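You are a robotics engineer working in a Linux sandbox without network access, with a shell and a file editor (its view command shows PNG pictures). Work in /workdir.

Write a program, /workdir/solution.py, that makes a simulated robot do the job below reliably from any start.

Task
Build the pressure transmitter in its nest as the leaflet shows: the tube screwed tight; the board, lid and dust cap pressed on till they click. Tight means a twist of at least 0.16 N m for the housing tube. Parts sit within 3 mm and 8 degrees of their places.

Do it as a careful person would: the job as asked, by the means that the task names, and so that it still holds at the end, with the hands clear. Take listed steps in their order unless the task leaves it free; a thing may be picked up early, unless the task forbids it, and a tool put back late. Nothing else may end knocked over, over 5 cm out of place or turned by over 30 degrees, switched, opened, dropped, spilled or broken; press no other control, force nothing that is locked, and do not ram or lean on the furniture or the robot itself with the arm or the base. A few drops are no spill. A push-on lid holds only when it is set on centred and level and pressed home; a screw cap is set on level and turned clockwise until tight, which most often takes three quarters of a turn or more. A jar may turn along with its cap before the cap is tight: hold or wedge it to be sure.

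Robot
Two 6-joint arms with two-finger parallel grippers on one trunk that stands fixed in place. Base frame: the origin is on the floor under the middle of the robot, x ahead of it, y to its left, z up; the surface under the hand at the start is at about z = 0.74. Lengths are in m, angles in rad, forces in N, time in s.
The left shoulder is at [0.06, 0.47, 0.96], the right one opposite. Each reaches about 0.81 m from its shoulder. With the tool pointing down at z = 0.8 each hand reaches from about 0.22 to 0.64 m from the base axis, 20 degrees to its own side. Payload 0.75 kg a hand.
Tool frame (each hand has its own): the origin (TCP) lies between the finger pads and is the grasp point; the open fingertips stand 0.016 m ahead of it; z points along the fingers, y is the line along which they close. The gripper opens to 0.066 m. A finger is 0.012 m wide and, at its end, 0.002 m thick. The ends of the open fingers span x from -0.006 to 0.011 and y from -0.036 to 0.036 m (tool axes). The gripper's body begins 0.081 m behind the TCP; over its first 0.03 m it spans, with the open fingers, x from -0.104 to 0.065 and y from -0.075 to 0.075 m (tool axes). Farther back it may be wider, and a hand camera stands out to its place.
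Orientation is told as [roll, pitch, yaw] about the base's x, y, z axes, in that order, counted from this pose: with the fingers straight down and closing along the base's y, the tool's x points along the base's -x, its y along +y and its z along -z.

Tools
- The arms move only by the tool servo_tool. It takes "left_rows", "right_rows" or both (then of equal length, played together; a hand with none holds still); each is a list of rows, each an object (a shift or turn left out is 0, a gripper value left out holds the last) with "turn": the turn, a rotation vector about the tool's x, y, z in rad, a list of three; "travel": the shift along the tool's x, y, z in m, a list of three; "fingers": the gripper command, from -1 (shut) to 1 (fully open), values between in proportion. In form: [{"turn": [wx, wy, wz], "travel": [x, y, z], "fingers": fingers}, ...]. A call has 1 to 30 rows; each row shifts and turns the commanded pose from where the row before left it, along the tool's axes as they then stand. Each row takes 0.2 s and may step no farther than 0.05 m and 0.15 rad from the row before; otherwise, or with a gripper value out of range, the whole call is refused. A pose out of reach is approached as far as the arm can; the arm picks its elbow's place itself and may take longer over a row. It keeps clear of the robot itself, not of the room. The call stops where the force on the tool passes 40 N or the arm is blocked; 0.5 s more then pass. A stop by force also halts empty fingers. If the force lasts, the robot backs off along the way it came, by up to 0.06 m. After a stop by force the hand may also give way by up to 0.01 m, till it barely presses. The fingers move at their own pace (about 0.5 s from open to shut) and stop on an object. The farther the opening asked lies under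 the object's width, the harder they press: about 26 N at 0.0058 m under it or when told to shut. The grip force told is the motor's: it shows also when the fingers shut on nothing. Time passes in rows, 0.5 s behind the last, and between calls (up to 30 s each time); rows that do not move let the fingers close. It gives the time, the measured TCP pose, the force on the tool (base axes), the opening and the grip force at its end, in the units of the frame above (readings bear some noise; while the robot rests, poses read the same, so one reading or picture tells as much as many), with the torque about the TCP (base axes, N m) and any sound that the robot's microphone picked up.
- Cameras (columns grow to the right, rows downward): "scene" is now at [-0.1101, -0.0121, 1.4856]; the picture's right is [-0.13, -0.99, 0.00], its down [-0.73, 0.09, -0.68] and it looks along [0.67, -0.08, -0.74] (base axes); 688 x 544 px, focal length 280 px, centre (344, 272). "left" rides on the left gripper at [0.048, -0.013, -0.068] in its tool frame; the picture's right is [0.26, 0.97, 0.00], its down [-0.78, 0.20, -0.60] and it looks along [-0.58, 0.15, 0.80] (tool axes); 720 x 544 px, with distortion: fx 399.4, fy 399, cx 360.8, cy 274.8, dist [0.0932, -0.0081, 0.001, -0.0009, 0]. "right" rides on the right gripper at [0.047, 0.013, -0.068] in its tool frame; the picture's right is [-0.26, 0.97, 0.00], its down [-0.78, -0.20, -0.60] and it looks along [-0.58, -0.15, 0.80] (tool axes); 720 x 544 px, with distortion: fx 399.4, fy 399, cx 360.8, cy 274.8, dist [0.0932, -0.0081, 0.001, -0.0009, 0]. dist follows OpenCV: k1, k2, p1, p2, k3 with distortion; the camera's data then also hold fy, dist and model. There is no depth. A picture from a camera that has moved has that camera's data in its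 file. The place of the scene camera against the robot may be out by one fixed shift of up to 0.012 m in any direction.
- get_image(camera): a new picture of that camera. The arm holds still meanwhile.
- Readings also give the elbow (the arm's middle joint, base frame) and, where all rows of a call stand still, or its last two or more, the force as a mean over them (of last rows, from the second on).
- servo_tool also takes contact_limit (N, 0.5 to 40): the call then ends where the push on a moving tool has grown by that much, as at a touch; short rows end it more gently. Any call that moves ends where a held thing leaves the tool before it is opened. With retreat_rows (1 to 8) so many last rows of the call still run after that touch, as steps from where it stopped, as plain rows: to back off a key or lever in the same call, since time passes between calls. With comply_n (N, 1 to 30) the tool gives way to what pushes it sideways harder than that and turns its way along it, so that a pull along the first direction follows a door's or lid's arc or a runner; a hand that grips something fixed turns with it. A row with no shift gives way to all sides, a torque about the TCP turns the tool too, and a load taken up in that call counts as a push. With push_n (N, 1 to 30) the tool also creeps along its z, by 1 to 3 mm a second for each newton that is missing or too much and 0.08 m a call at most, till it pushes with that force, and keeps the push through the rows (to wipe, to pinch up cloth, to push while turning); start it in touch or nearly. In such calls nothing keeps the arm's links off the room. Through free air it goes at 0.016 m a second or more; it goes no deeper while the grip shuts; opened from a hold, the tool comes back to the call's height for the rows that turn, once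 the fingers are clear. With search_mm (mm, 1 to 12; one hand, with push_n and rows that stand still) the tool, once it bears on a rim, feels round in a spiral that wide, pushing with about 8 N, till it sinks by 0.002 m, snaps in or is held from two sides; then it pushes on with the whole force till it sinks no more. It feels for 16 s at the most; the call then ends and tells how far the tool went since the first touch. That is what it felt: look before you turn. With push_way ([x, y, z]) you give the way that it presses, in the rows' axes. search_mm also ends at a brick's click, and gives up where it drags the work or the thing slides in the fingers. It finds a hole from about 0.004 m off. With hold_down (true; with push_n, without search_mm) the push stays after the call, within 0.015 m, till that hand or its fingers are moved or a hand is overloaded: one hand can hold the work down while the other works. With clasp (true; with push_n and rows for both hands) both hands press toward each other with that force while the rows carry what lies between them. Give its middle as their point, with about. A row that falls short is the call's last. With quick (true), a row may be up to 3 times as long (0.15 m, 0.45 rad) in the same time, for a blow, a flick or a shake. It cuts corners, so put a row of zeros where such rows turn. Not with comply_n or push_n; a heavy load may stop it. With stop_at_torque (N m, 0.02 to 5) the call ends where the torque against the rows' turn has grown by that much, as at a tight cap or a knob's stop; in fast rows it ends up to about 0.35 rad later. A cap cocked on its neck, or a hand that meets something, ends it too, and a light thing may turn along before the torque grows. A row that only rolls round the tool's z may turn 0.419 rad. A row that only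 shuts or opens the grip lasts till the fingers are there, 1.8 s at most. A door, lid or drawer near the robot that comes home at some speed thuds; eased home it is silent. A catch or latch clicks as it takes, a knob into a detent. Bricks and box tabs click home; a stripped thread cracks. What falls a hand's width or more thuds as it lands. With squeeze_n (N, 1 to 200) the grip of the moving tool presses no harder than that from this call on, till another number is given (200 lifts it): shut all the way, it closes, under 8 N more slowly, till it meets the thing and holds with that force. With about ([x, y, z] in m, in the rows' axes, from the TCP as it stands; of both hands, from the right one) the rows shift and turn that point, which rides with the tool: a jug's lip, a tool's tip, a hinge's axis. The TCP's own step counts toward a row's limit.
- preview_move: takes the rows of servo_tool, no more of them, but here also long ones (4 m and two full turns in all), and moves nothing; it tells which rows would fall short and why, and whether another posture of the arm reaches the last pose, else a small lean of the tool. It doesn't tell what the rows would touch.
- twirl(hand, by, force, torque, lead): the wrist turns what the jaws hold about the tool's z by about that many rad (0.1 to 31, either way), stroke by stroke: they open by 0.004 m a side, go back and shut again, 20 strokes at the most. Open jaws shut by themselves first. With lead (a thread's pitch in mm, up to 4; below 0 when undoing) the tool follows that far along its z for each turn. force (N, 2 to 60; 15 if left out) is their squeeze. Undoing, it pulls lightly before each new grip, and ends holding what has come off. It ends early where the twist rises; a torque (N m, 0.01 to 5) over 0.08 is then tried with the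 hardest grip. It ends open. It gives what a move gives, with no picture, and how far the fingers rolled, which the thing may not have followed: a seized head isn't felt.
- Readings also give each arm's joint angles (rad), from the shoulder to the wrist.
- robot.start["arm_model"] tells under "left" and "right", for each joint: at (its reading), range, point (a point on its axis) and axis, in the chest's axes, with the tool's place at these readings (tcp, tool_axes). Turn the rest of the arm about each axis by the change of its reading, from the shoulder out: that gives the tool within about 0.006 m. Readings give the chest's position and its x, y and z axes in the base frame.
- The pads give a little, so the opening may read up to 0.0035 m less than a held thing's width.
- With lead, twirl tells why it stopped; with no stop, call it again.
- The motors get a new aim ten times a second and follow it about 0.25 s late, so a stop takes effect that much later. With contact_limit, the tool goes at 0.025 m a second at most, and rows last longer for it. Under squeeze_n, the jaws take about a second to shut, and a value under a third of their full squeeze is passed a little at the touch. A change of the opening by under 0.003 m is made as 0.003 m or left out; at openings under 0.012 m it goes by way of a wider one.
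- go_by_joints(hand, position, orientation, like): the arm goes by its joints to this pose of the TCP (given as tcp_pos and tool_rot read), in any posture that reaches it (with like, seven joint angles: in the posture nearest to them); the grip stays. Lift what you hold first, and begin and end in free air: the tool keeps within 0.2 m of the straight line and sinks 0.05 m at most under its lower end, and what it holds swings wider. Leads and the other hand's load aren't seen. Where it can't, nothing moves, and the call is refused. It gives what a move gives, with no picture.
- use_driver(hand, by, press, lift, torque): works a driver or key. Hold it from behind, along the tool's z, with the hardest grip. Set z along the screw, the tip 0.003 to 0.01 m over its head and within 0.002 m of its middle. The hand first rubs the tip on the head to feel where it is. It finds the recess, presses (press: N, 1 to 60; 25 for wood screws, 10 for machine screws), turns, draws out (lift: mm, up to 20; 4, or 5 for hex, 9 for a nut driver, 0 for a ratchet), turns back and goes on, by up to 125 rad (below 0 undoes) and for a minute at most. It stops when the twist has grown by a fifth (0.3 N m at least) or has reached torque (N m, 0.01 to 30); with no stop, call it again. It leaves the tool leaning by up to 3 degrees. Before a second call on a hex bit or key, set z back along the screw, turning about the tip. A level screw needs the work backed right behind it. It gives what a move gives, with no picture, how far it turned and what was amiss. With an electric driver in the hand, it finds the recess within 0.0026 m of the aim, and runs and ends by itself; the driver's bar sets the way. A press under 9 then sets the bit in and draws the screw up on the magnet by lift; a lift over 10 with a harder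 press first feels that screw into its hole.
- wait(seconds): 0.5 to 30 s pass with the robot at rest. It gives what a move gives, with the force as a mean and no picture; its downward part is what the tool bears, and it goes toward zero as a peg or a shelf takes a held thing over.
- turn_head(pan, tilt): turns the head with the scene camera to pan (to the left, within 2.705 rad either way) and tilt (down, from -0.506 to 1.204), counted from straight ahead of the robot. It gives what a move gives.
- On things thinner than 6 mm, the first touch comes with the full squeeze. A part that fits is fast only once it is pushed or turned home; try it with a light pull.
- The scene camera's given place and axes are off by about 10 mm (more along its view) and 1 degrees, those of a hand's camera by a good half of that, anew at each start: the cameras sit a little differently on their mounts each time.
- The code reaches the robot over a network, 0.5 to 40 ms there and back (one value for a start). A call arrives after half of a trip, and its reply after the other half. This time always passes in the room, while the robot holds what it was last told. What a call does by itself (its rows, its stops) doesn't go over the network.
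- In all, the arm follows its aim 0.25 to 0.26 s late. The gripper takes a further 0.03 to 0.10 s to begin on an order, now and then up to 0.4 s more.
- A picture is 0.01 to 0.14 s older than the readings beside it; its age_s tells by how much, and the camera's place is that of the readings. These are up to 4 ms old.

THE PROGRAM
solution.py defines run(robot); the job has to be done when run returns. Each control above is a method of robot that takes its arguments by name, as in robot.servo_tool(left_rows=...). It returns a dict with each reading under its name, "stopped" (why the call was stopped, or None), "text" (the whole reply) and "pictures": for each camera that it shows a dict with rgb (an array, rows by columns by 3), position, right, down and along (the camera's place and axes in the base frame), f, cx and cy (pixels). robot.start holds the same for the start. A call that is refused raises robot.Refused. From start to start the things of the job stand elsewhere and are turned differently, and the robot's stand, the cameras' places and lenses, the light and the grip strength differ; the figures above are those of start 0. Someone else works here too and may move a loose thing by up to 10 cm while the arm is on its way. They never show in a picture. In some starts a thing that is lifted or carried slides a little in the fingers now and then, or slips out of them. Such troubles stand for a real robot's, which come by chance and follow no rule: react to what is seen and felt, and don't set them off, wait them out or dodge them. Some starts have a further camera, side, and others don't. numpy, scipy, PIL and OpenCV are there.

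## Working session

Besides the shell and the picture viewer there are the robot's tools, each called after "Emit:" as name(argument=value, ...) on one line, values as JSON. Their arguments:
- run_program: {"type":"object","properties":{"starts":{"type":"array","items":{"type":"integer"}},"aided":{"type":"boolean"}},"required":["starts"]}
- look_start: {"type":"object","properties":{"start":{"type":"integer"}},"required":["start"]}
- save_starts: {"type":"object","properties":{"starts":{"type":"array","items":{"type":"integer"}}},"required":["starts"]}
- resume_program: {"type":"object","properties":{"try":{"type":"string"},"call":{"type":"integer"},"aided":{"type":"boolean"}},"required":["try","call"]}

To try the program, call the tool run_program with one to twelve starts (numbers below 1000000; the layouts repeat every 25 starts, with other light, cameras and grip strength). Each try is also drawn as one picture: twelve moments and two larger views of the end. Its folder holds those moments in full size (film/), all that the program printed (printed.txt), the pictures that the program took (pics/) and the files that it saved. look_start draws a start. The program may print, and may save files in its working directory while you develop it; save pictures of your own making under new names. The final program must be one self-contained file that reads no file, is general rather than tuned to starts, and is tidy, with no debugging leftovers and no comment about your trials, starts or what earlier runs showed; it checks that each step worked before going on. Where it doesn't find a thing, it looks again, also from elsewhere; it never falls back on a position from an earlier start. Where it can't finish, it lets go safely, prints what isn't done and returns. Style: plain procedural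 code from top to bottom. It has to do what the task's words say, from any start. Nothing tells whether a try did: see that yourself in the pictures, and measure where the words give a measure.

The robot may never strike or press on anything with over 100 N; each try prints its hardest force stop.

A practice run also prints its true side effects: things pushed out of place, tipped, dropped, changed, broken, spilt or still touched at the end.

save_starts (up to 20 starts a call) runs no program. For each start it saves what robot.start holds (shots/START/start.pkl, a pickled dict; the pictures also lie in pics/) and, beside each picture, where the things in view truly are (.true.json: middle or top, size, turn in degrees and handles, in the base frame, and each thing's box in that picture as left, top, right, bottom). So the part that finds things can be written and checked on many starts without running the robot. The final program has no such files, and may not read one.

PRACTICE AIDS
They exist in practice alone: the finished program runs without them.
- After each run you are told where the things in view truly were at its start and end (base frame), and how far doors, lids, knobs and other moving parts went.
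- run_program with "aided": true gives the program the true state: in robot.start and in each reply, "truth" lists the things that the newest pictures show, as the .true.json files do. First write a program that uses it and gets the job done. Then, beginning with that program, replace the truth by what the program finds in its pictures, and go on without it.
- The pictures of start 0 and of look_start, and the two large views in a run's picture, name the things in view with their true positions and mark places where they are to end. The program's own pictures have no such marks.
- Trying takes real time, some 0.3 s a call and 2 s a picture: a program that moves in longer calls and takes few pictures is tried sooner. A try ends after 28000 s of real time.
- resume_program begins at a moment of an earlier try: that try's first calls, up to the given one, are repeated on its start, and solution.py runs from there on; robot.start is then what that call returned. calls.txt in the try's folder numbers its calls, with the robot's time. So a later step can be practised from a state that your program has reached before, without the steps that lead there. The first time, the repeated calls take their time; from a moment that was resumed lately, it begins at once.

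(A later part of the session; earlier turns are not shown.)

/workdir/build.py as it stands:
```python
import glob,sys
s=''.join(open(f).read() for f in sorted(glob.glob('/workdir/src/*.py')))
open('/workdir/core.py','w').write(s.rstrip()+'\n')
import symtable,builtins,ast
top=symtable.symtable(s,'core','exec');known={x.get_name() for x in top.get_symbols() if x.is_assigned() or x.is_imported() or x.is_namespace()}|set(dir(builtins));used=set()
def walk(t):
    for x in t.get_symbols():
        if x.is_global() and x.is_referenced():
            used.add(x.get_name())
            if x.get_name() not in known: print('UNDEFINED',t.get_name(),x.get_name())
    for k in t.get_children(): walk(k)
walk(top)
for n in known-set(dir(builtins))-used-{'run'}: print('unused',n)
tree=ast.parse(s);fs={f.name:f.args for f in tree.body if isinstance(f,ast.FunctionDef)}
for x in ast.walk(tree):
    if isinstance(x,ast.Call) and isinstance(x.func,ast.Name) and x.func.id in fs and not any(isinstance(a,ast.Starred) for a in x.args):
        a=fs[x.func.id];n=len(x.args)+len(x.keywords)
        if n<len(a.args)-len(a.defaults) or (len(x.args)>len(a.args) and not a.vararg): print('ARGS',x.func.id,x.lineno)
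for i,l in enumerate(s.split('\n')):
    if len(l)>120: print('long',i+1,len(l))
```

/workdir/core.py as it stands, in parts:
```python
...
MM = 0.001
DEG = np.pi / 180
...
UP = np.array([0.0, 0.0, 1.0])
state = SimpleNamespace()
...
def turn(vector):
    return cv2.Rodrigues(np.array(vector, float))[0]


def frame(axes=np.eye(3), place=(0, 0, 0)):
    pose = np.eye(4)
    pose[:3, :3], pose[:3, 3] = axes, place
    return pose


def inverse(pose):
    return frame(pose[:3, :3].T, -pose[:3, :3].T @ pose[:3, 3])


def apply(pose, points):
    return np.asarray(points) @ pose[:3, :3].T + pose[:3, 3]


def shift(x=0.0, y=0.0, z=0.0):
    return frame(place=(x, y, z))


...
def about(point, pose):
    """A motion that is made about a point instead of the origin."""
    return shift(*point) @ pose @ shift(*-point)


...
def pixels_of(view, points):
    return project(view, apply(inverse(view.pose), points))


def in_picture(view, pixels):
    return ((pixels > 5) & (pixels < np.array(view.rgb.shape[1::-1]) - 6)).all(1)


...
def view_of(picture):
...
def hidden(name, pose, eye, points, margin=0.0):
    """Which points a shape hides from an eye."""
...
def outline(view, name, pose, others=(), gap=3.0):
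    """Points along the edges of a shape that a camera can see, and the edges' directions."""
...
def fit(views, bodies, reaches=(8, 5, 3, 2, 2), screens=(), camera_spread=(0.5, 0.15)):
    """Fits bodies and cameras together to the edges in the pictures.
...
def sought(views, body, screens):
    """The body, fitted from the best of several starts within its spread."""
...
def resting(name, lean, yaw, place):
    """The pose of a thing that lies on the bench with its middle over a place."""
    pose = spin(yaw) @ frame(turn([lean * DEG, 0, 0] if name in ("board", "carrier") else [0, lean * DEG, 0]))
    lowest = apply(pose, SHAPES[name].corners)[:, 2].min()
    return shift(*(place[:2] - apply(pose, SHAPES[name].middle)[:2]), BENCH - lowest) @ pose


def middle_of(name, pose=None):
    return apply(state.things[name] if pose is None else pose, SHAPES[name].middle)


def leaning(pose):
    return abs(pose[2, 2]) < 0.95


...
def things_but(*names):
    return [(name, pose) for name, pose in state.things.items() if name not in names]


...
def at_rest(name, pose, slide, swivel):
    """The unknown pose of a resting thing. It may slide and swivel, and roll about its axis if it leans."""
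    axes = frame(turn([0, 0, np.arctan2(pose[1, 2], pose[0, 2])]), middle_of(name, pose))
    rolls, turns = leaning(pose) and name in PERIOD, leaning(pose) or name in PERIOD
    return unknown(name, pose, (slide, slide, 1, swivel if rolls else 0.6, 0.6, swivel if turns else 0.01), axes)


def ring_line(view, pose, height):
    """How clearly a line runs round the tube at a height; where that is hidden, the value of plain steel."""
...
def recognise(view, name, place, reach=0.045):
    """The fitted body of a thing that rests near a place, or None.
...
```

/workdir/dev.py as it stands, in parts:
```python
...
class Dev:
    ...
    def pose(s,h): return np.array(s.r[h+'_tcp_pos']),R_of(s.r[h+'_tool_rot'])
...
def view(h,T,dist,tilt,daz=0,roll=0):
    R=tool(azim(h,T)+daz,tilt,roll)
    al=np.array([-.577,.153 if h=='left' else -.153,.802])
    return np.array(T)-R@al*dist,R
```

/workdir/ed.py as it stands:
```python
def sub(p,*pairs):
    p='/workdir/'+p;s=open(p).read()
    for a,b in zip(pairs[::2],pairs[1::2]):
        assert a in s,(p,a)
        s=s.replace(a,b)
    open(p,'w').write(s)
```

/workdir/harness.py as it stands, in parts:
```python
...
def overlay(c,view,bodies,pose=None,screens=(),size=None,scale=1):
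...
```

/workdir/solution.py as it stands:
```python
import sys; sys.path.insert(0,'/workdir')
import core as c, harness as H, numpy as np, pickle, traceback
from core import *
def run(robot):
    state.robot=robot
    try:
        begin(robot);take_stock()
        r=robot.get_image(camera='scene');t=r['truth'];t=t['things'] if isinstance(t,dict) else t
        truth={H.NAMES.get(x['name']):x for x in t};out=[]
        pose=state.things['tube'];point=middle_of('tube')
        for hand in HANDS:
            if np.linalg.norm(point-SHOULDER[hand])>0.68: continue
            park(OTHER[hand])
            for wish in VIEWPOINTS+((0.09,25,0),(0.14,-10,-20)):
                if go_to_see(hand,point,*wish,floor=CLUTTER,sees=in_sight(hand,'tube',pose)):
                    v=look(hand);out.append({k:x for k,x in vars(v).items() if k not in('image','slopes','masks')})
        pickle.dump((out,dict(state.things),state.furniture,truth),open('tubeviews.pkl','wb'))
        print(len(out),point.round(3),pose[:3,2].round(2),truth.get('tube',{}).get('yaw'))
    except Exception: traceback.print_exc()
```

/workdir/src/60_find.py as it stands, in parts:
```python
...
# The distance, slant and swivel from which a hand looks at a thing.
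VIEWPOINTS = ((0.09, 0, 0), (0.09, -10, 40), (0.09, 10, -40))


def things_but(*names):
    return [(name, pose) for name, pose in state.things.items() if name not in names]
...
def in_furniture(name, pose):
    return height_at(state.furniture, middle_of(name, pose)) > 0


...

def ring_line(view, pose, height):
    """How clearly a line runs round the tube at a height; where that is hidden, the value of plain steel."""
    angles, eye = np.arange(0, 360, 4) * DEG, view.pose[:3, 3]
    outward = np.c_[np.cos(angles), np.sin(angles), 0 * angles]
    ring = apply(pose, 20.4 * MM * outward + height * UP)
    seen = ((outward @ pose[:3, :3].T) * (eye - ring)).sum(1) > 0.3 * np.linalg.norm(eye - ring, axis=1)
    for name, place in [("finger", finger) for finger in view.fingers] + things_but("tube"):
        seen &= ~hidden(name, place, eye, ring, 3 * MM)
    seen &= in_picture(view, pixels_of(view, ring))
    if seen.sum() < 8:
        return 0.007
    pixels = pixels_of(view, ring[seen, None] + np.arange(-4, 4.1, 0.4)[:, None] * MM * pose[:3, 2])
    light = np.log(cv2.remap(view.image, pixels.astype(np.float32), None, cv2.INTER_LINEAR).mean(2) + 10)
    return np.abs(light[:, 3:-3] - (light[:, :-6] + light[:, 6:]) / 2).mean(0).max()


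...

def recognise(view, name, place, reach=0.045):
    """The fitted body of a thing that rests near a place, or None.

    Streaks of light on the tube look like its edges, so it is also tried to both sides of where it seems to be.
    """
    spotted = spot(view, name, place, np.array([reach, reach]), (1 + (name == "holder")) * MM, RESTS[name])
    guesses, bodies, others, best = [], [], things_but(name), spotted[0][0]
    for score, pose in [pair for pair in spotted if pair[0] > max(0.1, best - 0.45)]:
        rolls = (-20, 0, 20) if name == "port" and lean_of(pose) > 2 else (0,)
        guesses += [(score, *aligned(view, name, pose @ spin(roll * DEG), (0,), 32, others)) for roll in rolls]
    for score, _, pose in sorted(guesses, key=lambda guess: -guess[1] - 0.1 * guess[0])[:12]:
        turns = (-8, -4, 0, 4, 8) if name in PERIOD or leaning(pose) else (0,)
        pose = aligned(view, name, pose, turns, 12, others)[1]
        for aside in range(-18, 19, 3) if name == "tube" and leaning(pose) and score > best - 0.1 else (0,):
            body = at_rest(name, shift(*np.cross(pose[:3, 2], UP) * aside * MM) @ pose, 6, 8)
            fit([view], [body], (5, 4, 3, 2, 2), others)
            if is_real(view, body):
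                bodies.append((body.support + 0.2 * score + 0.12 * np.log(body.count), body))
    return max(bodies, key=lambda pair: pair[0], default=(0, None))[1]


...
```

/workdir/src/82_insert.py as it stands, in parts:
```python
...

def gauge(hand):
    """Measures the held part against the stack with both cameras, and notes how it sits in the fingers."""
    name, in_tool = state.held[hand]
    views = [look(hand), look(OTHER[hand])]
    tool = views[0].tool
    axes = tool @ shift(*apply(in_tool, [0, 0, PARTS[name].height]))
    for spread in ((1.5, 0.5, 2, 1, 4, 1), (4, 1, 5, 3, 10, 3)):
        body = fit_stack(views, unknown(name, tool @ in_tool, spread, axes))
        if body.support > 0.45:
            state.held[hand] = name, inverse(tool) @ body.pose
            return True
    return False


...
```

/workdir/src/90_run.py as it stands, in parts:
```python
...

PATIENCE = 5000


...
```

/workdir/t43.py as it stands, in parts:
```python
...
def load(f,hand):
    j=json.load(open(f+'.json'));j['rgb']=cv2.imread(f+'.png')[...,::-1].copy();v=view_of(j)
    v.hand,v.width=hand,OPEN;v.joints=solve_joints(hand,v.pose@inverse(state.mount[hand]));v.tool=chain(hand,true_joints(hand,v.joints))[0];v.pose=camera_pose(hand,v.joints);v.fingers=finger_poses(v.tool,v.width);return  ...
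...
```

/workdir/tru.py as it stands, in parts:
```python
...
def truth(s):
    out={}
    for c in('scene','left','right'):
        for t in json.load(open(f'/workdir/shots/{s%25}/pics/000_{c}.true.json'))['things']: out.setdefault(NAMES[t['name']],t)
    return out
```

Emit:
run_program(starts=[0,1,2,3,4,5,6,7,8,9,10,98], aided=true)

```text
start 0: the program ran to its end; ended at 148 s after 77 calls; force stops 0; side effects: none; picture: runs/060_start0/film.png
truly, at the start (base frame, m): pressure port middle [0.354, 0.103, 0.766], turned 108.0 degrees; sealing gasket middle [0.497, 0.217, 0.772], turned -84.0 degrees; measuring cell middle [0.35, 0.226, 0.747], turned -161.0 degrees; board carrier middle [0.388, -0.038, 0.752], turned 143.0 degrees; circuit board middle [0.501, 0.182, 0.781], turned -84.0 degrees; housing tube middle [0.398, -0.266, 0.761], turned 33.0 degrees; connector lid middle [0.479, -0.174, 0.754], turned -147.0 degrees; dust cap middle [0.555, -0.16, 0.748], turned -34.0 degrees; parts holder middle [0.496, 0.227, 0.757], turned -84.0 degrees
truly, at the end (base frame, m): pressure port middle [0.354, 0.103, 0.766], turned 108.0 degrees; sealing gasket middle [0.497, 0.217, 0.772], turned -84.0 degrees; measuring cell middle [0.35, 0.226, 0.747], turned -161.0 degrees; board carrier middle [0.388, -0.038, 0.752], turned 143.0 degrees; circuit board middle [0.501, 0.182, 0.781], turned -84.0 degrees; housing tube middle [0.398, -0.266, 0.761], turned 33.0 degrees; connector lid middle [0.479, -0.174, 0.754], turned -147.0 degrees; dust cap middle [0.555, -0.16, 0.748], turned -34.0 degrees; parts holder middle [0.496, 0.227, 0.757], turned -84.0 degrees; transmitter leaflet middle [0.748, -0.083, 0.873], turned -85.0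 degrees
5 [ 0.4  -0.27  0.76] [ 0.84  0.55 -0.  ] 33.0

start 1: the program ran to its end; ended at 140 s after 73 calls; force stops 0; side effects: none; picture: runs/060_start1/film.png
truly, at the start (base frame, m): pressure port middle [0.543, 0.083, 0.766], turned -62.0 degrees; sealing gasket middle [0.438, 0.134, 0.772], turned -91.0 degrees; measuring cell middle [0.451, 0.256, 0.747], turned -76.0 degrees; board carrier middle [0.513, -0.044, 0.752], turned 55.0 degrees; circuit board middle [0.438, 0.099, 0.781], turned -91.0 degrees; housing tube middle [0.414, -0.259, 0.761], turned -66.0 degrees; connector lid middle [0.445, -0.16, 0.754], turned 113.0 degrees; dust cap middle [0.515, -0.115, 0.748], turned 138.0 degrees; parts holder middle [0.438, 0.144, 0.757], turned -91.0 degrees
truly, at the end (base frame, m): pressure port middle [0.543, 0.083, 0.766], turned -62.0 degrees; measuring cell middle [0.451, 0.256, 0.747], turned -76.0 degrees; board carrier middle [0.513, -0.044, 0.752], turned 55.0 degrees; circuit board middle [0.438, 0.099, 0.781], turned -91.0 degrees; housing tube middle [0.414, -0.259, 0.761], turned -66.0 degrees; connector lid middle [0.445, -0.16, 0.754], turned 113.0 degrees; dust cap middle [0.515, -0.115, 0.748], turned 138.0 degrees; transmitter leaflet middle [0.712, -0.105, 0.873], turned -88.0 degrees; parts holder middle [0.438, 0.144, 0.757], turned -91.0 degrees
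5 [ 0.42 -0.26  0.76] [ 0.42 -0.91 -0.02] -66.0

start 2: the program ran to its end; ended at 126 s after 63 calls; force stops 0; side effects: none; picture: runs/060_start2/film.png
truly, at the start (base frame, m): pressure port middle [0.399, 0.102, 0.766], turned 15.0 degrees; sealing gasket middle [0.501, 0.256, 0.772], turned -81.0 degrees; measuring cell middle [0.607, 0.18, 0.747], turned -77.0 degrees; board carrier middle [0.558, 0.077, 0.752], turned 55.0 degrees; circuit board middle [0.507, 0.221, 0.781], turned -81.0 degrees; housing tube middle [0.565, -0.004, 0.761], turned -27.0 degrees; connector lid middle [0.518, -0.179, 0.754], turned 6.0 degrees; dust cap middle [0.447, -0.019, 0.748], turned -178.0 degrees; parts holder middle [0.5, 0.266, 0.757], turned -81.0 degrees
truly, at the end (base frame, m): pressure port middle [0.399, 0.102, 0.766], turned 15.0 degrees; measuring cell middle [0.607, 0.18, 0.747], turned -77.0 degrees; board carrier middle [0.558, 0.077, 0.752], turned 55.0 degrees; circuit board middle [0.507, 0.221, 0.781], turned -81.0 degrees; housing tube middle [0.565, -0.004, 0.761], turned -27.0 degrees; connector lid middle [0.518, -0.179, 0.754], turned 6.0 degrees; dust cap middle [0.447, -0.019, 0.748], turned -178.0 degrees; parts holder middle [0.5, 0.266, 0.757], turned -81.0 degrees
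0 [ 0.58 -0.    0.76] [ 0.89 -0.45 -0.01] -27.0

start 3: the program ran to its end; ended at 154 s after 79 calls; force stops 0; side effects: none; picture: runs/060_start3/film.png
truly, at the start (base frame, m): pressure port middle [0.434, 0.228, 0.766], turned 107.0 degrees; sealing gasket middle [0.327, 0.066, 0.772], turned -106.0 degrees; measuring cell middle [0.476, -0.009, 0.747], turned 17.0 degrees; board carrier middle [0.577, 0.052, 0.752], turned -95.0 degrees; circuit board middle [0.318, 0.032, 0.781], turned -106.0 degrees; housing tube middle [0.547, -0.249, 0.761], turned 16.0 degrees; connector lid middle [0.384, -0.267, 0.754], turned -139.0 degrees; dust cap middle [0.447, -0.287, 0.748], turned -92.0 degrees; parts holder middle [0.33, 0.076, 0.757], turned -106.0 degrees
truly, at the end (base frame, m): pressure port middle [0.47, 0.135, 0.761], turned 103.0 degrees; sealing gasket middle [0.327, 0.066, 0.772], turned -106.0 degrees; measuring cell middle [0.476, -0.009, 0.747], turned 17.0 degrees; board carrier middle [0.577, 0.052, 0.752], turned -95.0 degrees; circuit board middle [0.318, 0.032, 0.781], turned -106.0 degrees; housing tube middle [0.547, -0.249, 0.761], turned 16.0 degrees; connector lid middle [0.384, -0.267, 0.754], turned -139.0 degrees; dust cap middle [0.447, -0.287, 0.748], turned -92.0 degrees; transmitter leaflet middle [0.753, -0.076, 0.873], turned -90.0 degrees; parts holder middle [0.33, 0.076, 0.757], turned -106.0 degrees
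5 [ 0.55 -0.25  0.76] [ 0.96  0.27 -0.  ] 16.0

start 4: the program ran to its end; ended at 146 s after 75 calls; force stops 0; side effects: none; picture: runs/060_start4/film.png
truly, at the start (base frame, m): pressure port middle [0.465, 0.311, 0.766], turned 5.0 degrees; sealing gasket middle [0.556, 0.26, 0.772], turned -84.0 degrees; measuring cell middle [0.65, 0.239, 0.747], turned 136.0 degrees; board carrier middle [0.558, 0.391, 0.752], turned -36.0 degrees; circuit board middle [0.559, 0.225, 0.781], turned -84.0 degrees; housing tube middle [0.474, 0.115, 0.761], turned -97.0 degrees; connector lid middle [0.375, -0.188, 0.754], turned 160.0 degrees; dust cap middle [0.607, -0.261, 0.748], turned -76.0 degrees; parts holder middle [0.555, 0.269, 0.757], turned -84.0 degrees
truly, at the end (base frame, m): pressure port middle [0.465, 0.311, 0.766], turned 5.0 degrees; sealing gasket middle [0.556, 0.26, 0.772], turned -84.0 degrees; measuring cell middle [0.65, 0.239, 0.747], turned 136.0 degrees; board carrier middle [0.558, 0.391, 0.752], turned -36.0 degrees; circuit board middle [0.559, 0.225, 0.781], turned -84.0 degrees; housing tube middle [0.474, 0.115, 0.761], turned -97.0 degrees; connector lid middle [0.375, -0.188, 0.754], turned 160.0 degrees; dust cap middle [0.607, -0.261, 0.748], turned -76.0 degrees; parts holder middle [0.555, 0.269, 0.757], turned -84.0 degrees; transmitter leaflet middle [0.839, 0.107, 0.873], turned -83.0 degrees
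5 [0.48 0.11 0.76] [-0.12 -0.99 -0.02] -97.0

start 5: the program ran to its end; ended at 140 s after 73 calls; force stops 0; side effects: none; picture: runs/060_start5/film.png
truly, at the start (base frame, m): pressure port middle [0.561, 0.115, 0.766], turned 52.0 degrees; sealing gasket middle [0.362, 0.168, 0.772], turned -100.0 degrees; measuring cell middle [0.506, 0.235, 0.747], turned -155.0 degrees; board carrier middle [0.522, 0.305, 0.752], turned 88.0 degrees; circuit board middle [0.356, 0.133, 0.781], turned -100.0 degrees; housing tube middle [0.43, -0.073, 0.761], turned -108.0 degrees; connector lid middle [0.542, -0.104, 0.754], turned -63.0 degrees; dust cap middle [0.523, -0.25, 0.748], turned -11.0 degrees; parts holder middle [0.364, 0.178, 0.757], turned -100.0 degrees
truly, at the end (base frame, m): pressure port middle [0.561, 0.115, 0.766], turned 52.0 degrees; measuring cell middle [0.506, 0.235, 0.747], turned -155.0 degrees; board carrier middle [0.522, 0.305, 0.752], turned 88.0 degrees; circuit board middle [0.356, 0.133, 0.781], turned -100.0 degrees; housing tube middle [0.43, -0.073, 0.761], turned -108.0 degrees; connector lid middle [0.542, -0.104, 0.754], turned -63.0 degrees; dust cap middle [0.523, -0.25, 0.748], turned -11.0 degrees; parts holder middle [0.364, 0.178, 0.757], turned -100.0 degrees; transmitter leaflet middle [0.757, 0.095, 0.873], turned -96.0 degrees
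5 [ 0.43 -0.07  0.76] [-0.32 -0.95 -0.02] -108.0

start 6: the program ran to its end; ended at 142 s after 73 calls; force stops 0; side effects: none; picture: runs/060_start6/film.png
truly, at the start (base frame, m): pressure port middle [0.465, 0.131, 0.766], turned -159.0 degrees; sealing gasket middle [0.492, 0.24, 0.772], turned -73.0 degrees; measuring cell middle [0.589, 0.248, 0.747], turned 109.0 degrees; board carrier middle [0.558, 0.123, 0.752], turned -140.0 degrees; circuit board middle [0.502, 0.207, 0.781], turned -73.0 degrees; housing tube middle [0.436, -0.182, 0.761], turned -147.0 degrees; connector lid middle [0.55, -0.008, 0.754], turned -133.0 degrees; dust cap middle [0.299, 0.032, 0.748], turned -71.0 degrees; parts holder middle [0.489, 0.25, 0.757], turned -73.0 degrees
truly, at the end (base frame, m): pressure port middle [0.465, 0.131, 0.766], turned -159.0 degrees; measuring cell middle [0.589, 0.248, 0.747], turned 109.0 degrees; board carrier middle [0.558, 0.123, 0.752], turned -140.0 degrees; circuit board middle [0.502, 0.207, 0.781], turned -73.0 degrees; housing tube middle [0.436, -0.182, 0.761], turned -147.0 degrees; connector lid middle [0.55, -0.008, 0.754], turned -133.0 degrees; dust cap middle [0.299, 0.032, 0.748], turned -71.0 degrees; parts holder middle [0.489, 0.25, 0.757], turned -73.0 degrees; transmitter leaflet middle [0.757, 0.043, 0.873], turned -98.0 degrees
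5 [ 0.44 -0.18  0.76] [-0.84 -0.54 -0.01] -147.0

start 7: the program ran to its end; ended at 132 s after 65 calls; force stops 0; side effects: none; picture: runs/060_start7/film.png
truly, at the start (base frame, m): pressure port middle [0.615, 0.15, 0.766], turned -97.0 degrees; sealing gasket middle [0.428, 0.161, 0.772], turned -119.0 degrees; measuring cell middle [0.416, 0.324, 0.747], turned -4.0 degrees; board carrier middle [0.52, 0.343, 0.752], turned -170.0 degrees; circuit board middle [0.411, 0.13, 0.781], turned -119.0 degrees; housing tube middle [0.601, -0.031, 0.761], turned 73.0 degrees; connector lid middle [0.515, -0.127, 0.754], turned -12.0 degrees; dust cap middle [0.31, -0.178, 0.748], turned 73.0 degrees; parts holder middle [0.433, 0.17, 0.757], turned -119.0 degrees
truly, at the end (base frame, m): pressure port middle [0.615, 0.15, 0.766], turned -97.0 degrees; sealing gasket middle [0.428, 0.161, 0.772], turned -119.0 degrees; measuring cell middle [0.416, 0.324, 0.747], turned -4.0 degrees; board carrier middle [0.52, 0.343, 0.752], turned -170.0 degrees; circuit board middle [0.411, 0.13, 0.781], turned -119.0 degrees; housing tube middle [0.601, -0.031, 0.761], turned 73.0 degrees; connector lid middle [0.515, -0.127, 0.754], turned -12.0 degrees; dust cap middle [0.31, -0.178, 0.748], turned 73.0 degrees; parts holder middle [0.433, 0.17, 0.757], turned -119.0 degrees
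0 [ 0.61 -0.03  0.76] [ 0.31  0.95 -0.02] 73.0

start 8: the program ran to its end; ended at 142 s after 73 calls; force stops 0; side effects: none; picture: runs/060_start8/film.png
truly, at the start (base frame, m): pressure port middle [0.251, 0.208, 0.764], turned 75.0 degrees; sealing gasket middle [0.379, 0.185, 0.772], turned -64.0 degrees; measuring cell middle [0.341, 0.02, 0.747], turned 51.0 degrees; board carrier middle [0.339, 0.33, 0.752], turned -67.0 degrees; circuit board middle [0.394, 0.153, 0.781], turned -64.0 degrees; housing tube middle [0.541, -0.104, 0.761], turned -55.0 degrees; connector lid middle [0.534, 0.01, 0.754], turned -133.0 degrees; dust cap middle [0.497, -0.198, 0.748], turned -172.0 degrees; parts holder middle [0.374, 0.194, 0.757], turned -64.0 degrees; transmitter leaflet middle [0.738, 0.064, 0.873], turned -81.0 degrees
truly, at the end (base frame, m): pressure port middle [0.251, 0.208, 0.764], turned 75.0 degrees; sealing gasket middle [0.379, 0.185, 0.772], turned -64.0 degrees; measuring cell middle [0.341, 0.02, 0.747], turned 51.0 degrees; board carrier middle [0.339, 0.33, 0.752], turned -67.0 degrees; circuit board middle [0.394, 0.153, 0.781], turned -64.0 degrees; housing tube middle [0.541, -0.104, 0.761], turned -55.0 degrees; connector lid middle [0.534, 0.01, 0.754], turned -133.0 degrees; dust cap middle [0.497, -0.198, 0.748], turned -172.0 degrees; transmitter leaflet middle [0.738, 0.064, 0.873], turned -81.0 degrees; parts holder middle [0.374, 0.194, 0.757], turned -64.0 degrees
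5 [ 0.54 -0.11  0.76] [ 0.56 -0.83 -0.01] -55.0

start 9: the program ran to its end; ended at 145 s after 75 calls; force stops 0; side effects: none; picture: runs/060_start9/film.png
truly, at the start (base frame, m): pressure port middle [0.336, 0.283, 0.766], turned -59.0 degrees; sealing gasket middle [0.568, 0.359, 0.772], turned -61.0 degrees; measuring cell middle [0.603, 0.215, 0.747], turned 21.0 degrees; board carrier middle [0.459, 0.285, 0.752], turned 70.0 degrees; circuit board middle [0.584, 0.328, 0.781], turned -61.0 degrees; housing tube middle [0.492, 0.098, 0.761], turned 76.0 degrees; connector lid middle [0.487, -0.058, 0.754], turned 129.0 degrees; dust cap middle [0.449, -0.116, 0.748], turned 134.0 degrees; parts holder middle [0.563, 0.368, 0.757], turned -61.0 degrees
truly, at the end (base frame, m): pressure port middle [0.336, 0.283, 0.766], turned -59.0 degrees; measuring cell middle [0.603, 0.215, 0.747], turned 21.0 degrees; board carrier middle [0.459, 0.285, 0.752], turned 70.0 degrees; circuit board middle [0.584, 0.328, 0.781], turned -61.0 degrees; housing tube middle [0.492, 0.098, 0.761], turned 76.0 degrees; connector lid middle [0.487, -0.058, 0.754], turned 129.0 degrees; dust cap middle [0.449, -0.116, 0.748], turned 134.0 degrees; parts holder middle [0.563, 0.368, 0.757], turned -61.0 degrees; transmitter leaflet middle [0.802, 0.286, 0.873], turned -101.0 degrees
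5 [0.5  0.09 0.76] [ 0.24  0.97 -0.01] 76.0

start 10: the program ran to its end; ended at 146 s after 75 calls; force stops 0; side effects: none; picture: runs/060_start10/film.png
truly, at the start (base frame, m): pressure port middle [0.56, 0.168, 0.766], turned -15.0 degrees; sealing gasket middle [0.471, 0.292, 0.772], turned -66.0 degrees; measuring cell middle [0.376, 0.083, 0.747], turned -26.0 degrees; board carrier middle [0.586, 0.069, 0.752], turned 56.0 degrees; circuit board middle [0.486, 0.261, 0.781], turned -66.0 degrees; housing tube middle [0.587, -0.163, 0.761], turned -130.0 degrees; connector lid middle [0.36, 0.144, 0.754], turned -175.0 degrees; dust cap middle [0.355, -0.178, 0.748], turned -100.0 degrees; parts holder middle [0.467, 0.302, 0.757], turned -66.0 degrees
truly, at the end (base frame, m): pressure port middle [0.56, 0.168, 0.766], turned -15.0 degrees; measuring cell middle [0.376, 0.083, 0.747], turned -26.0 degrees; board carrier middle [0.586, 0.069, 0.752], turned 56.0 degrees; circuit board middle [0.486, 0.261, 0.781], turned -66.0 degrees; housing tube middle [0.587, -0.163, 0.761], turned -130.0 degrees; connector lid middle [0.36, 0.144, 0.754], turned -175.0 degrees; dust cap middle [0.355, -0.178, 0.748], turned -100.0 degrees; parts holder middle [0.467, 0.302, 0.757], turned -66.0 degrees; transmitter leaflet middle [0.782, 0.108, 0.873], turned -84.0 degrees; sensor cover middle [0.85, -0.39, 0.764], turned -93.0 degrees
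5 [ 0.59 -0.16  0.76] [-0.63 -0.78 -0.01] -130.0

start 98: the program ran to its end; ended at 172 s after 87 calls; force stops 0; side effects: none; picture: runs/060_start98/film.png
truly, at the start (base frame, m): pressure port middle [0.427, 0.084, 0.766], turned -110.0 degrees; sealing gasket middle [0.428, 0.221, 0.772], turned -76.0 degrees; measuring cell middle [0.481, -0.117, 0.747], turned -12.0 degrees; board carrier middle [0.553, 0.345, 0.752], turned -37.0 degrees; circuit board middle [0.436, 0.187, 0.781], turned -76.0 degrees; housing tube middle [0.356, -0.079, 0.761], turned 151.0 degrees; connector lid middle [0.384, 0.011, 0.754], turned -158.0 degrees; dust cap middle [0.355, -0.177, 0.748], turned -141.0 degrees; parts holder middle [0.425, 0.23, 0.757], turned -76.0 degrees; transmitter leaflet middle [0.699, -0.107, 0.873], turned -92.0 degrees
truly, at the end (base frame, m): pressure port middle [0.427, 0.084, 0.766], turned -110.0 degrees; sealing gasket middle [0.428, 0.221, 0.772], turned -76.0 degrees; measuring cell middle [0.481, -0.117, 0.747], turned -12.0 degrees; board carrier middle [0.553, 0.345, 0.752], turned -37.0 degrees; circuit board middle [0.436, 0.187, 0.781], turned -76.0 degrees; housing tube middle [0.356, -0.079, 0.761], turned 151.0 degrees; connector lid middle [0.384, 0.011, 0.754], turned -158.0 degrees; dust cap middle [0.355, -0.177, 0.748], turned -141.0 degrees; parts holder middle [0.425, 0.23, 0.757], turned -76.0 degrees; transmitter leaflet middle [0.699, -0.107, 0.873], turned -92.0 degrees
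10 [ 0.34 -0.07  0.76] [ 0.87 -0.49 -0.  ] 151.0
```

```bash
cd /workdir && cp core.py solution.py; cat > t44.py <<'E'
import glob,json,cv2,numpy as np,core as c,pickle,harness as H,sys
from core import *
np.set_printoptions(precision=3,suppress=True,linewidth=200)
def revive(d):
    v=view_of(dict(rgb=d['rgb'],right=[1,0,0],down=[0,1,0],along=[0,0,1],position=[0,0,0],f=1,cx=0,cy=0));vars(v).update(d);return v
def data():
    for f in sorted(glob.glob('runs/*/tubeviews.pkl')):
        views,things,state.furniture,truth=pickle.load(open(f,'rb'));state.things=things;t=truth['tube']
        rough=things.pop('tube');true=resting('tube',90.6,t['yaw']*DEG,middle_of('tube',rough))
        if rough[:3,2]@true[:3,2]<0: true=shift(*-0.0117*true[:3,2])@true
        for i,d in enumerate(views): yield f.split('/')[1]+f':{i}',revive(d),true
if __name__=='__main__':
  REV=about(np.array([0,0,0.04]),frame(turn([np.pi,0,0])))
  for tag,v,true in data():
    b=sought([v],at_rest('tube',true,2,2),things_but('tube'))
    r=recognise(v,'tube',middle_of('tube',true))
    ok='none' if r is None else 'ok' if r.pose[:3,2]@true[:3,2]>0.98 and np.linalg.norm(middle_of('tube',r.pose)-middle_of('tube',true))<0.007 else 'WRONG'
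    L=lambda p:np.array([ring_line(v,p,h*MM) for h in (0,11.7,68.3,80,91.7)])
    sw=b.pose@shift(z=0.0117)@REV
    print(tag,ok,'%.2f'%b.support,L(b.pose),L(sw))
E
time python3 t44.py
```

```text
060_start0:0 ok 0.75 [0.214 0.025 0.006 0.015 0.005] [0.005 0.015 0.008 0.025 0.214]
060_start0:1 ok 0.65 [0.341 0.068 0.01  0.027 0.007] [0.007 0.027 0.012 0.068 0.341]
060_start0:2 ok 0.71 [0.348 0.046 0.008 0.029 0.007] [0.007 0.029 0.011 0.046 0.348]
060_start0:3 none 0.68 [0.049 0.008 0.004 0.01  0.003] [0.003 0.01  0.006 0.008 0.049]
060_start0:4 ok 0.70 [0.273 0.058 0.008 0.032 0.006] [0.006 0.032 0.01  0.058 0.273]
060_start1:0 ok 0.90 [0.087 0.113 0.014 0.056 0.009] [0.009 0.056 0.013 0.113 0.087]
060_start1:1 ok 0.77 [0.088 0.123 0.014 0.074 0.017] [0.017 0.074 0.012 0.123 0.088]
060_start1:2 ok 0.74 [0.3   0.036 0.007 0.023 0.006] [0.006 0.023 0.01  0.036 0.3  ]
060_start1:3 ok 0.86 [0.082 0.114 0.011 0.041 0.009] [0.009 0.041 0.013 0.114 0.082]
060_start1:4 ok 0.81 [0.187 0.088 0.009 0.039 0.007] [0.007 0.039 0.01  0.088 0.187]
060_start10:0 ok 0.80 [0.032 0.089 0.01  0.375 0.167] [0.167 0.375 0.006 0.089 0.032]
060_start10:1 ok 0.66 [0.04  0.098 0.008 0.39  0.12 ] [0.12  0.39  0.006 0.098 0.04 ]
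060_start10:2 ok 0.96 [0.07  0.124 0.011 0.081 0.01 ] [0.01  0.081 0.01  0.124 0.07 ]
060_start10:3 ok 0.91 [0.011 0.064 0.007 0.143 0.049] [0.049 0.143 0.005 0.064 0.011]
060_start10:4 ok 0.85 [0.051 0.09  0.008 0.357 0.01 ] [0.01  0.357 0.007 0.09  0.051]
060_start3:0 ok 0.81 [0.308 0.04  0.003 0.026 0.003] [0.003 0.026 0.004 0.04  0.308]
060_start3:1 ok 0.78 [0.453 0.184 0.004 0.054 0.004] [0.004 0.054 0.006 0.184 0.453]
060_start3:2 ok 0.82 [0.369 0.089 0.004 0.034 0.016] [0.016 0.034 0.005 0.089 0.369]
060_start3:3 ok 0.78 [0.094 0.012 0.001 0.053 0.075] [0.075 0.053 0.002 0.012 0.094]
060_start3:4 ok 0.83 [0.405 0.131 0.004 0.054 0.004] [0.004 0.054 0.005 0.131 0.405]
060_start4:0 WRONG 0.95 [0.079 0.255 0.007 0.087 0.007] [0.007 0.087 0.006 0.255 0.079]
060_start4:1 ok 0.95 [0.099 0.137 0.006 0.168 0.007] [0.007 0.168 0.004 0.137 0.099]
060_start4:2 ok 0.77 [0.263 0.022 0.003 0.038 0.002] [0.002 0.038 0.004 0.022 0.263]
060_start4:3 ok 0.90 [0.427 0.132 0.005 0.057 0.01 ] [0.01  0.057 0.008 0.132 0.427]
060_start4:4 ok 0.86 [0.349 0.225 0.004 0.06  0.004] [0.004 0.06  0.006 0.225 0.349]
060_start5:0 ok 0.80 [0.167 0.134 0.006 0.445 0.05 ] [0.05  0.445 0.005 0.134 0.167]
060_start5:1 ok 0.80 [0.163 0.177 0.006 0.5   0.01 ] [0.01  0.5   0.005 0.177 0.163]
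060_start5:2 ok 0.91 [0.067 0.171 0.009 0.053 0.007] [0.007 0.053 0.008 0.171 0.067]
060_start5:3 ok 0.87 [0.075 0.097 0.005 0.2   0.1  ] [0.1   0.2   0.004 0.097 0.075]
060_start5:4 ok 0.88 [0.068 0.185 0.007 0.084 0.007] [0.007 0.084 0.005 0.185 0.068]
060_start6:0 ok 0.82 [0.023 0.09  0.004 0.185 0.063] [0.063 0.185 0.003 0.09  0.023]
060_start6:1 ok 0.78 [0.041 0.096 0.004 0.307 0.012] [0.012 0.307 0.004 0.096 0.041]
060_start6:2 ok 0.89 [0.026 0.125 0.004 0.3   0.15 ] [0.15  0.3   0.003 0.125 0.026]
060_start6:3 ok 0.64 [0.013 0.066 0.002 0.059 0.019] [0.019 0.059 0.002 0.066 0.013]
060_start6:4 ok 0.72 [0.031 0.087 0.004 0.257 0.018] [0.018 0.257 0.004 0.087 0.031]
060_start8:0 ok 0.86 [0.075 0.135 0.008 0.058 0.006] [0.006 0.058 0.01  0.135 0.075]
060_start8:1 ok 0.92 [0.054 0.137 0.01  0.072 0.009] [0.009 0.072 0.008 0.137 0.054]
060_start8:2 ok 0.80 [0.252 0.029 0.006 0.038 0.004] [0.004 0.038 0.007 0.029 0.252]
060_start8:3 ok 0.89 [0.058 0.114 0.007 0.058 0.005] [0.005 0.058 0.008 0.114 0.058]
060_start8:4 ok 0.76 [0.213 0.086 0.007 0.037 0.005] [0.005 0.037 0.009 0.086 0.213]
060_start9:0 ok 0.92 [0.083 0.27  0.005 0.131 0.006] [0.006 0.131 0.006 0.27  0.083]
060_start9:1 ok 0.87 [0.173 0.175 0.005 0.124 0.128] [0.128 0.124 0.005 0.175 0.173]
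060_start9:2 ok 0.93 [0.05  0.155 0.004 0.319 0.129] [0.129 0.319 0.004 0.155 0.05 ]
060_start9:3 ok 0.92 [0.087 0.218 0.006 0.079 0.045] [0.045 0.079 0.005 0.218 0.087]
060_start9:4 ok 0.92 [0.071 0.241 0.005 0.195 0.061] [0.061 0.195 0.005 0.241 0.071]
060_start98:0 ok 0.87 [0.028 0.175 0.007 0.197 0.064] [0.064 0.197 0.006 0.175 0.028]
060_start98:1 ok 0.87 [0.026 0.251 0.007 0.203 0.071] [0.071 0.203 0.006 0.251 0.026]
060_start98:2 ok 0.89 [0.075 0.177 0.008 0.38  0.023] [0.023 0.38  0.006 0.177 0.075]
060_start98:3 ok 0.82 [0.016 0.084 0.006 0.055 0.021] [0.021 0.055 0.003 0.084 0.016]
060_start98:4 ok 0.80 [0.044 0.195 0.007 0.362 0.037] [0.037 0.362 0.006 0.195 0.044]
060_start98:5 ok 0.86 [0.055 0.196 0.014 0.39  0.018] [0.018 0.39  0.014 0.196 0.055]
060_start98:6 ok 0.86 [0.081 0.287 0.018 0.051 0.014] [0.014 0.051 0.015 0.287 0.081]
060_start98:7 ok 0.91 [0.026 0.131 0.013 0.134 0.085] [0.085 0.134 0.009 0.131 0.026]
060_start98:8 ok 0.83 [0.062 0.163 0.013 0.352 0.013] [0.013 0.352 0.012 0.163 0.062]
060_start98:9 ok 0.78 [0.038 0.201 0.016 0.367 0.036] [0.036 0.367 0.012 0.201 0.038]
real	1m49.638s
user	1m59.679s
sys	0m0.161s
```

```bash
cd /workdir && cat > t45.py <<'E'
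from t44 import *
REV=about(np.array([0,0,0.04]),frame(turn([np.pi,0,0])))
def prof(view,pose,height):
    angles, eye = np.arange(0, 360, 4) * DEG, view.pose[:3, 3]
    outward = np.c_[np.cos(angles), np.sin(angles), 0 * angles]
    ring = apply(pose, 20.4 * MM * outward + height * UP)
    seen = ((outward @ pose[:3, :3].T) * (eye - ring)).sum(1) > 0.3 * np.linalg.norm(eye - ring, axis=1)
    for name, place in [("finger", finger) for finger in view.fingers] + things_but("tube"):
        seen &= ~hidden(name, place, eye, ring, 3 * MM)
    seen &= in_picture(view, pixels_of(view, ring))
    if seen.sum() < 8: return np.nan
    pixels = pixels_of(view, ring[seen, None] + np.arange(-4, 4.1, 0.4)[:, None] * MM * pose[:3, 2])
    light = np.log(cv2.remap(view.image, pixels.astype(np.float32), None, cv2.INTER_LINEAR) + 10)
    return np.abs(light[:,:3].mean(1)-light[:,-3:].mean(1)).mean()
for tag,v,true in data():
    b=sought([v],at_rest('tube',true,2,2),things_but('tube'))
    s=np.array([prof(v,b.pose,h*MM) for h in (0,11.7,68.3,80,91.7)])
    print(tag,s,'%.2f'%(s[3]/s[1]))
    if tag=='060_start4:0':
        r=recognise(v,'tube',middle_of('tube',true));cv2.imwrite('v/b.png',np.hstack([H.overlay(c,v,[('tube',p)],size=320,scale=2) for p in (b.pose,r.pose)]));print(r.support,r.count,b.support,b.count)
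E
time python3 t45.py
```

```text
060_start0:0 [1.083 0.046 0.021 0.15  0.024] 3.25
060_start0:1 [0.801 0.051 0.028 0.168 0.038] 3.30
060_start0:2 [0.965 0.056 0.031 0.182 0.014] 3.27
060_start0:3 [0.376 0.027 0.015 0.12  0.038] 4.45
060_start0:4 [0.707 0.042 0.027 0.199 0.015] 4.67
060_start1:0 [0.286 0.065 0.028 0.176 0.022] 2.71
060_start1:1 [0.291 0.057 0.039 0.138 0.063] 2.44
060_start1:2 [1.037 0.059 0.031 0.167 0.014] 2.82
060_start1:3 [0.328 0.059 0.019 0.197 0.051] 3.36
060_start1:4 [0.138 0.055 0.037 0.182 0.025] 3.32
060_start10:0 [0.205 0.042 0.04  1.06  0.396] 25.36
060_start10:1 [0.229 0.048 0.028 1.021 0.208] 21.24
060_start10:2 [0.271 0.057 0.042 0.222 0.102] 3.92
060_start10:3 [0.155 0.056 0.02  0.557 0.346] 10.02
060_start10:4 [0.263 0.049 0.043 0.295 0.134] 5.97
060_start3:0 [1.134 0.039 0.02  0.153 0.028] 3.94
060_start3:1 [0.553 0.082 0.024 0.191 0.02 ] 2.33
060_start3:2 [1.17  0.046 0.029 0.147 0.136] 3.19
060_start3:3 [0.383 0.037 0.011 0.435 0.584] 11.80
060_start3:4 [0.883 0.032 0.022 0.208 0.011] 6.42
060_start4:0 [0.188 0.055 0.027 0.238 0.049] 4.33
0.818815331010453 287 0.948936170212766 235
060_start4:1 [0.235 0.055 0.051 0.312 0.084] 5.65
060_start4:2 [0.944 0.054 0.025 0.23  0.014] 4.25
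060_start4:3 [0.172 0.07  0.027 0.213 0.06 ] 3.05
060_start4:4 [0.187 0.049 0.017 0.202 0.025] 4.17
060_start5:0 [0.41  0.056 0.088 1.068 0.151] 19.21
060_start5:1 [0.383 0.047 0.058 1.048 0.192] 22.09
060_start5:2 [0.207 0.105 0.056 0.138 0.086] 1.31
060_start5:3 [0.377 0.049 0.018 1.012 0.52 ] 20.79
060_start5:4 [0.231 0.05  0.052 0.171 0.103] 3.42
060_start6:0 [0.191 0.054 0.022 1.026 0.486] 19.16
060_start6:1 [0.189 0.048 0.033 0.666 0.193] 13.80
060_start6:2 [0.183 0.044 0.02  1.202 0.655] 27.09
060_start6:3 [0.181 0.179 0.018 0.328 0.108] 1.83
060_start6:4 [0.187 0.055 0.027 0.757 0.205] 13.65
060_start8:0 [0.178 0.066 0.03  0.195 0.014] 2.94
060_start8:1 [0.155 0.064 0.035 0.163 0.061] 2.55
060_start8:2 [1.025 0.056 0.024 0.233 0.015] 4.15
060_start8:3 [0.187 0.072 0.024 0.226 0.045] 3.13
060_start8:4 [0.223 0.046 0.021 0.206 0.022] 4.46
060_start9:0 [0.19  0.035 0.057 0.394 0.019] 11.26
060_start9:1 [0.328 0.048 0.034 0.482 0.579] 10.06
060_start9:2 [0.249 0.048 0.028 1.042 0.626] 21.49
060_start9:3 [0.272 0.039 0.037 0.287 0.186] 7.43
060_start9:4 [0.211 0.027 0.034 0.41  0.319] 15.31
060_start98:0 [0.179 0.049 0.029 0.925 0.448] 18.69
060_start98:1 [0.182 0.049 0.015 0.934 0.486] 19.24
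060_start98:2 [0.25  0.06  0.036 0.802 0.132] 13.43
060_start98:3 [0.157 0.038 0.033 0.356 0.12 ] 9.43
060_start98:4 [0.198 0.051 0.02  1.036 0.332] 20.34
060_start98:5 [0.212 0.07  0.026 0.294 0.114] 4.20
060_start98:6 [0.202 0.087 0.041 0.175 0.054] 2.02
060_start98:7 [0.18  0.048 0.024 0.656 0.419] 13.65
060_start98:8 [0.242 0.051 0.04  0.543 0.104] 10.58
060_start98:9 [0.198 0.073 0.038 0.923 0.281] 12.59
real	0m9.290s
user	0m15.980s
sys	0m0.314s
```

View /workdir/v/b.png

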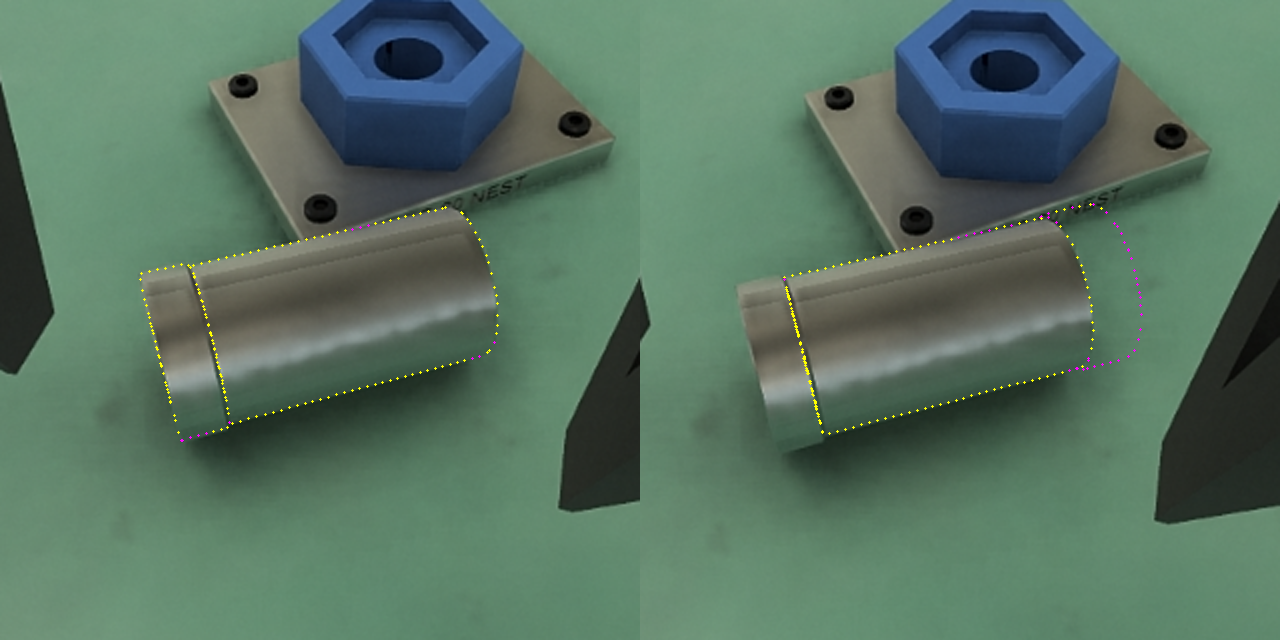

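```bash
cd /workdir && cat ed.py && python3 - <<'E'
from ed import sub
s=open('src/60_find.py').read()
a=s.index('def ring_line(');b=s.index('def recognise(')
s=s[:a]+'''def round_tube(view, pose, height):
    """How clearly a line runs round the tube at a height, and how much the colour differs across it.

    Where that place is hidden, the values tell for nothing.
    """
    angles, eye = np.arange(0, 360, 4) * DEG, view.pose[:3, 3]
    outward = np.c_[np.cos(angles), np.sin(angles), 0 * angles]
    ring = apply(pose, 20.4 * MM * outward + height * UP)
    seen = ((outward @ pose[:3, :3].T) * (eye - ring)).sum(1) > 0.3 * np.linalg.norm(eye - ring, axis=1)
    for name, place in [("finger", finger) for finger in view.fingers] + things_but("tube"):
        seen &= ~hidden(name, place, eye, ring, 3 * MM)
    seen &= in_picture(view, pixels_of(view, ring))
    if seen.sum() < 8:
        return SimpleNamespace(line=0.007, step=0.11)
    pixels = pixels_of(view, ring[seen, None] + np.arange(-4, 4.1, 0.4)[:, None] * MM * pose[:3, 2])
    colours = np.log(cv2.remap(view.image, pixels.astype(np.float32), None, cv2.INTER_LINEAR) + 10)
    light = colours.mean(2)
    return SimpleNamespace(line=np.abs(light[:, 3:-3] - (light[:, :-6] + light[:, 6:]) / 2).mean(0).max(),
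                           step=np.abs(colours[:, :3].mean(1) - colours[:, -3:].mean(1)).mean())


def collar_shows(view, pose):
    """Whether the tube's collar is at the foot of this pose: a line with steel on both sides, and none at the top."""
    collar, plain, end = (round_tube(view, pose, height) for height in (COLLAR, TUBE_LENGTH - COLLAR, TUBE_LENGTH))
    return collar.line > 2 * plain.line and collar.step < end.step


def is_real(view, body):
    """Whether enough of a fitted body shows. The tube mirrors the mat, so less is asked of its outline."""
    if body.count < 25 or in_furniture(body.name, body.pose):
        return False
    return body.support > 0.42 and collar_shows(view, body.pose) if body.name == "tube" else body.support > 0.55


'''+s[b:]
open('src/60_find.py','w').write(s)
sub('src/60_find.py','''    Streaks of light on the tube look like its edges, so it is also tried to both sides of where it seems to be.
''','''    Streaks of light on a lying tube look like its sides, so it is also tried to both sides of where it seems to be.
    Its plain end looks like the collar's edge, so it is also tried the other way round.
''','''        for aside in range(-18, 19, 3) if name == "tube" and leaning(pose) and score > best - 0.1 else (0,):
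            body = at_rest(name, shift(*np.cross(pose[:3, 2], UP) * aside * MM) @ pose, 6, 8)
            fit([view], [body], (5, 4, 3, 2, 2), others)
            if is_real(view, body):
                bodies.append((body.support + 0.2 * score + 0.12 * np.log(body.count), body))
''','''        lying_tube = name == "tube" and leaning(pose)
        for aside in range(-18, 19, 3) if lying_tube and score > best - 0.1 else (0,):
            start = shift(*np.cross(pose[:3, 2], UP) * aside * MM) @ pose
            for _ in range(1 + lying_tube):
                body = at_rest(name, start, 6, 8)
                fit([view], [body], (5, 4, 3, 2, 2), others)
                if is_real(view, body):
                    bodies.append((body.support + 0.2 * score + 0.12 * np.log(body.count), body))
                    break
                start = body.pose @ shift(z=COLLAR) @ END_FOR_END
''','''VIEWPOINTS = ((0.09, 0, 0), (0.09, -10, 40), (0.09, 10, -40))
''','''VIEWPOINTS = ((0.09, 0, 0), (0.09, -10, 40), (0.09, 10, -40))
COLLAR, TUBE_LENGTH = 11.7 * MM, 80 * MM
END_FOR_END = frame(turn([np.pi, 0, 0]), TUBE_LENGTH * UP)
''')
sub('src/82_insert.py','''        if body.support > 0.45:
            state.held[hand] = name, inverse(tool) @ body.pose
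''','''        if body.support > 0.45:
            if name == "tube" and upside_down(views, body.pose):
                raise Lost
            state.held[hand] = name, inverse(tool) @ body.pose
''','''def gauge(hand):
''','''def upside_down(views, pose):
    foot, top = (sum(round_tube(view, end, COLLAR).line for view in views) for end in (pose, pose @ END_FOR_END))
    return top > 2 * foot + 0.04


def gauge(hand):
''')
sub('src/90_run.py','PATIENCE = 5000\n','# The seconds after which no further move is begun.\nPATIENCE = 5000\n')
E
python3 build.py; sed -i 's/^    L=lambda.*$//; s/^    sw=.*$//; s/print(tag,ok,.*$/print(tag,ok,end="; ")/' t44.py; time python3 t44.py
```

```text
def sub(p,*pairs):
    p='/workdir/'+p;s=open(p).read()
    for a,b in zip(pairs[::2],pairs[1::2]):
        assert a in s,(p,a)
        s=s.replace(a,b)
    open(p,'w').write(s)
060_start0:0 ok; 060_start0:1 ok; 060_start0:2 ok; 060_start0:3 none; 060_start0:4 ok; 060_start1:0 ok; 060_start1:1 ok; 060_start1:2 ok; 060_start1:3 ok; 060_start1:4 ok; 060_start10:0 ok; 060_start10:1 ok; 060_start10:2 ok; 060_start10:3 ok; 060_start10:4 ok; 060_start3:0 ok; 060_start3:1 ok; 060_start3:2 ok; 060_start3:3 ok; 060_start3:4 ok; 060_start4:0 ok; 060_start4:1 ok; 060_start4:2 ok; 060_start4:3 ok; 060_start4:4 ok; 060_start5:0 ok; 060_start5:1 ok; 060_start5:2 ok; 060_start5:3 ok; 060_start5:4 ok; 060_start6:0 ok; 060_start6:1 ok; 060_start6:2 ok; 060_start6:3 ok; 060_start6:4 ok; 060_start8:0 ok; 060_start8:1 ok; 060_start8:2 ok; 060_start8:3 ok; 060_start8:4 ok; 060_start9:0 ok; 060_start9:1 ok; 060_start9:2 ok; 060_start9:3 ok; 060_start9:4 ok; 060_start98:0 ok; 060_start98:1 ok; 060_start98:2 ok; 060_start98:3 ok; 060_start98:4 ok; 060_start98:5 ok; 060_start98:6 ok; 060_start98:7 ok; 060_start98:8 ok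; 060_start98:9 ok; 
real	2m36.936s
user	2m46.765s
sys	0m0.166s
```

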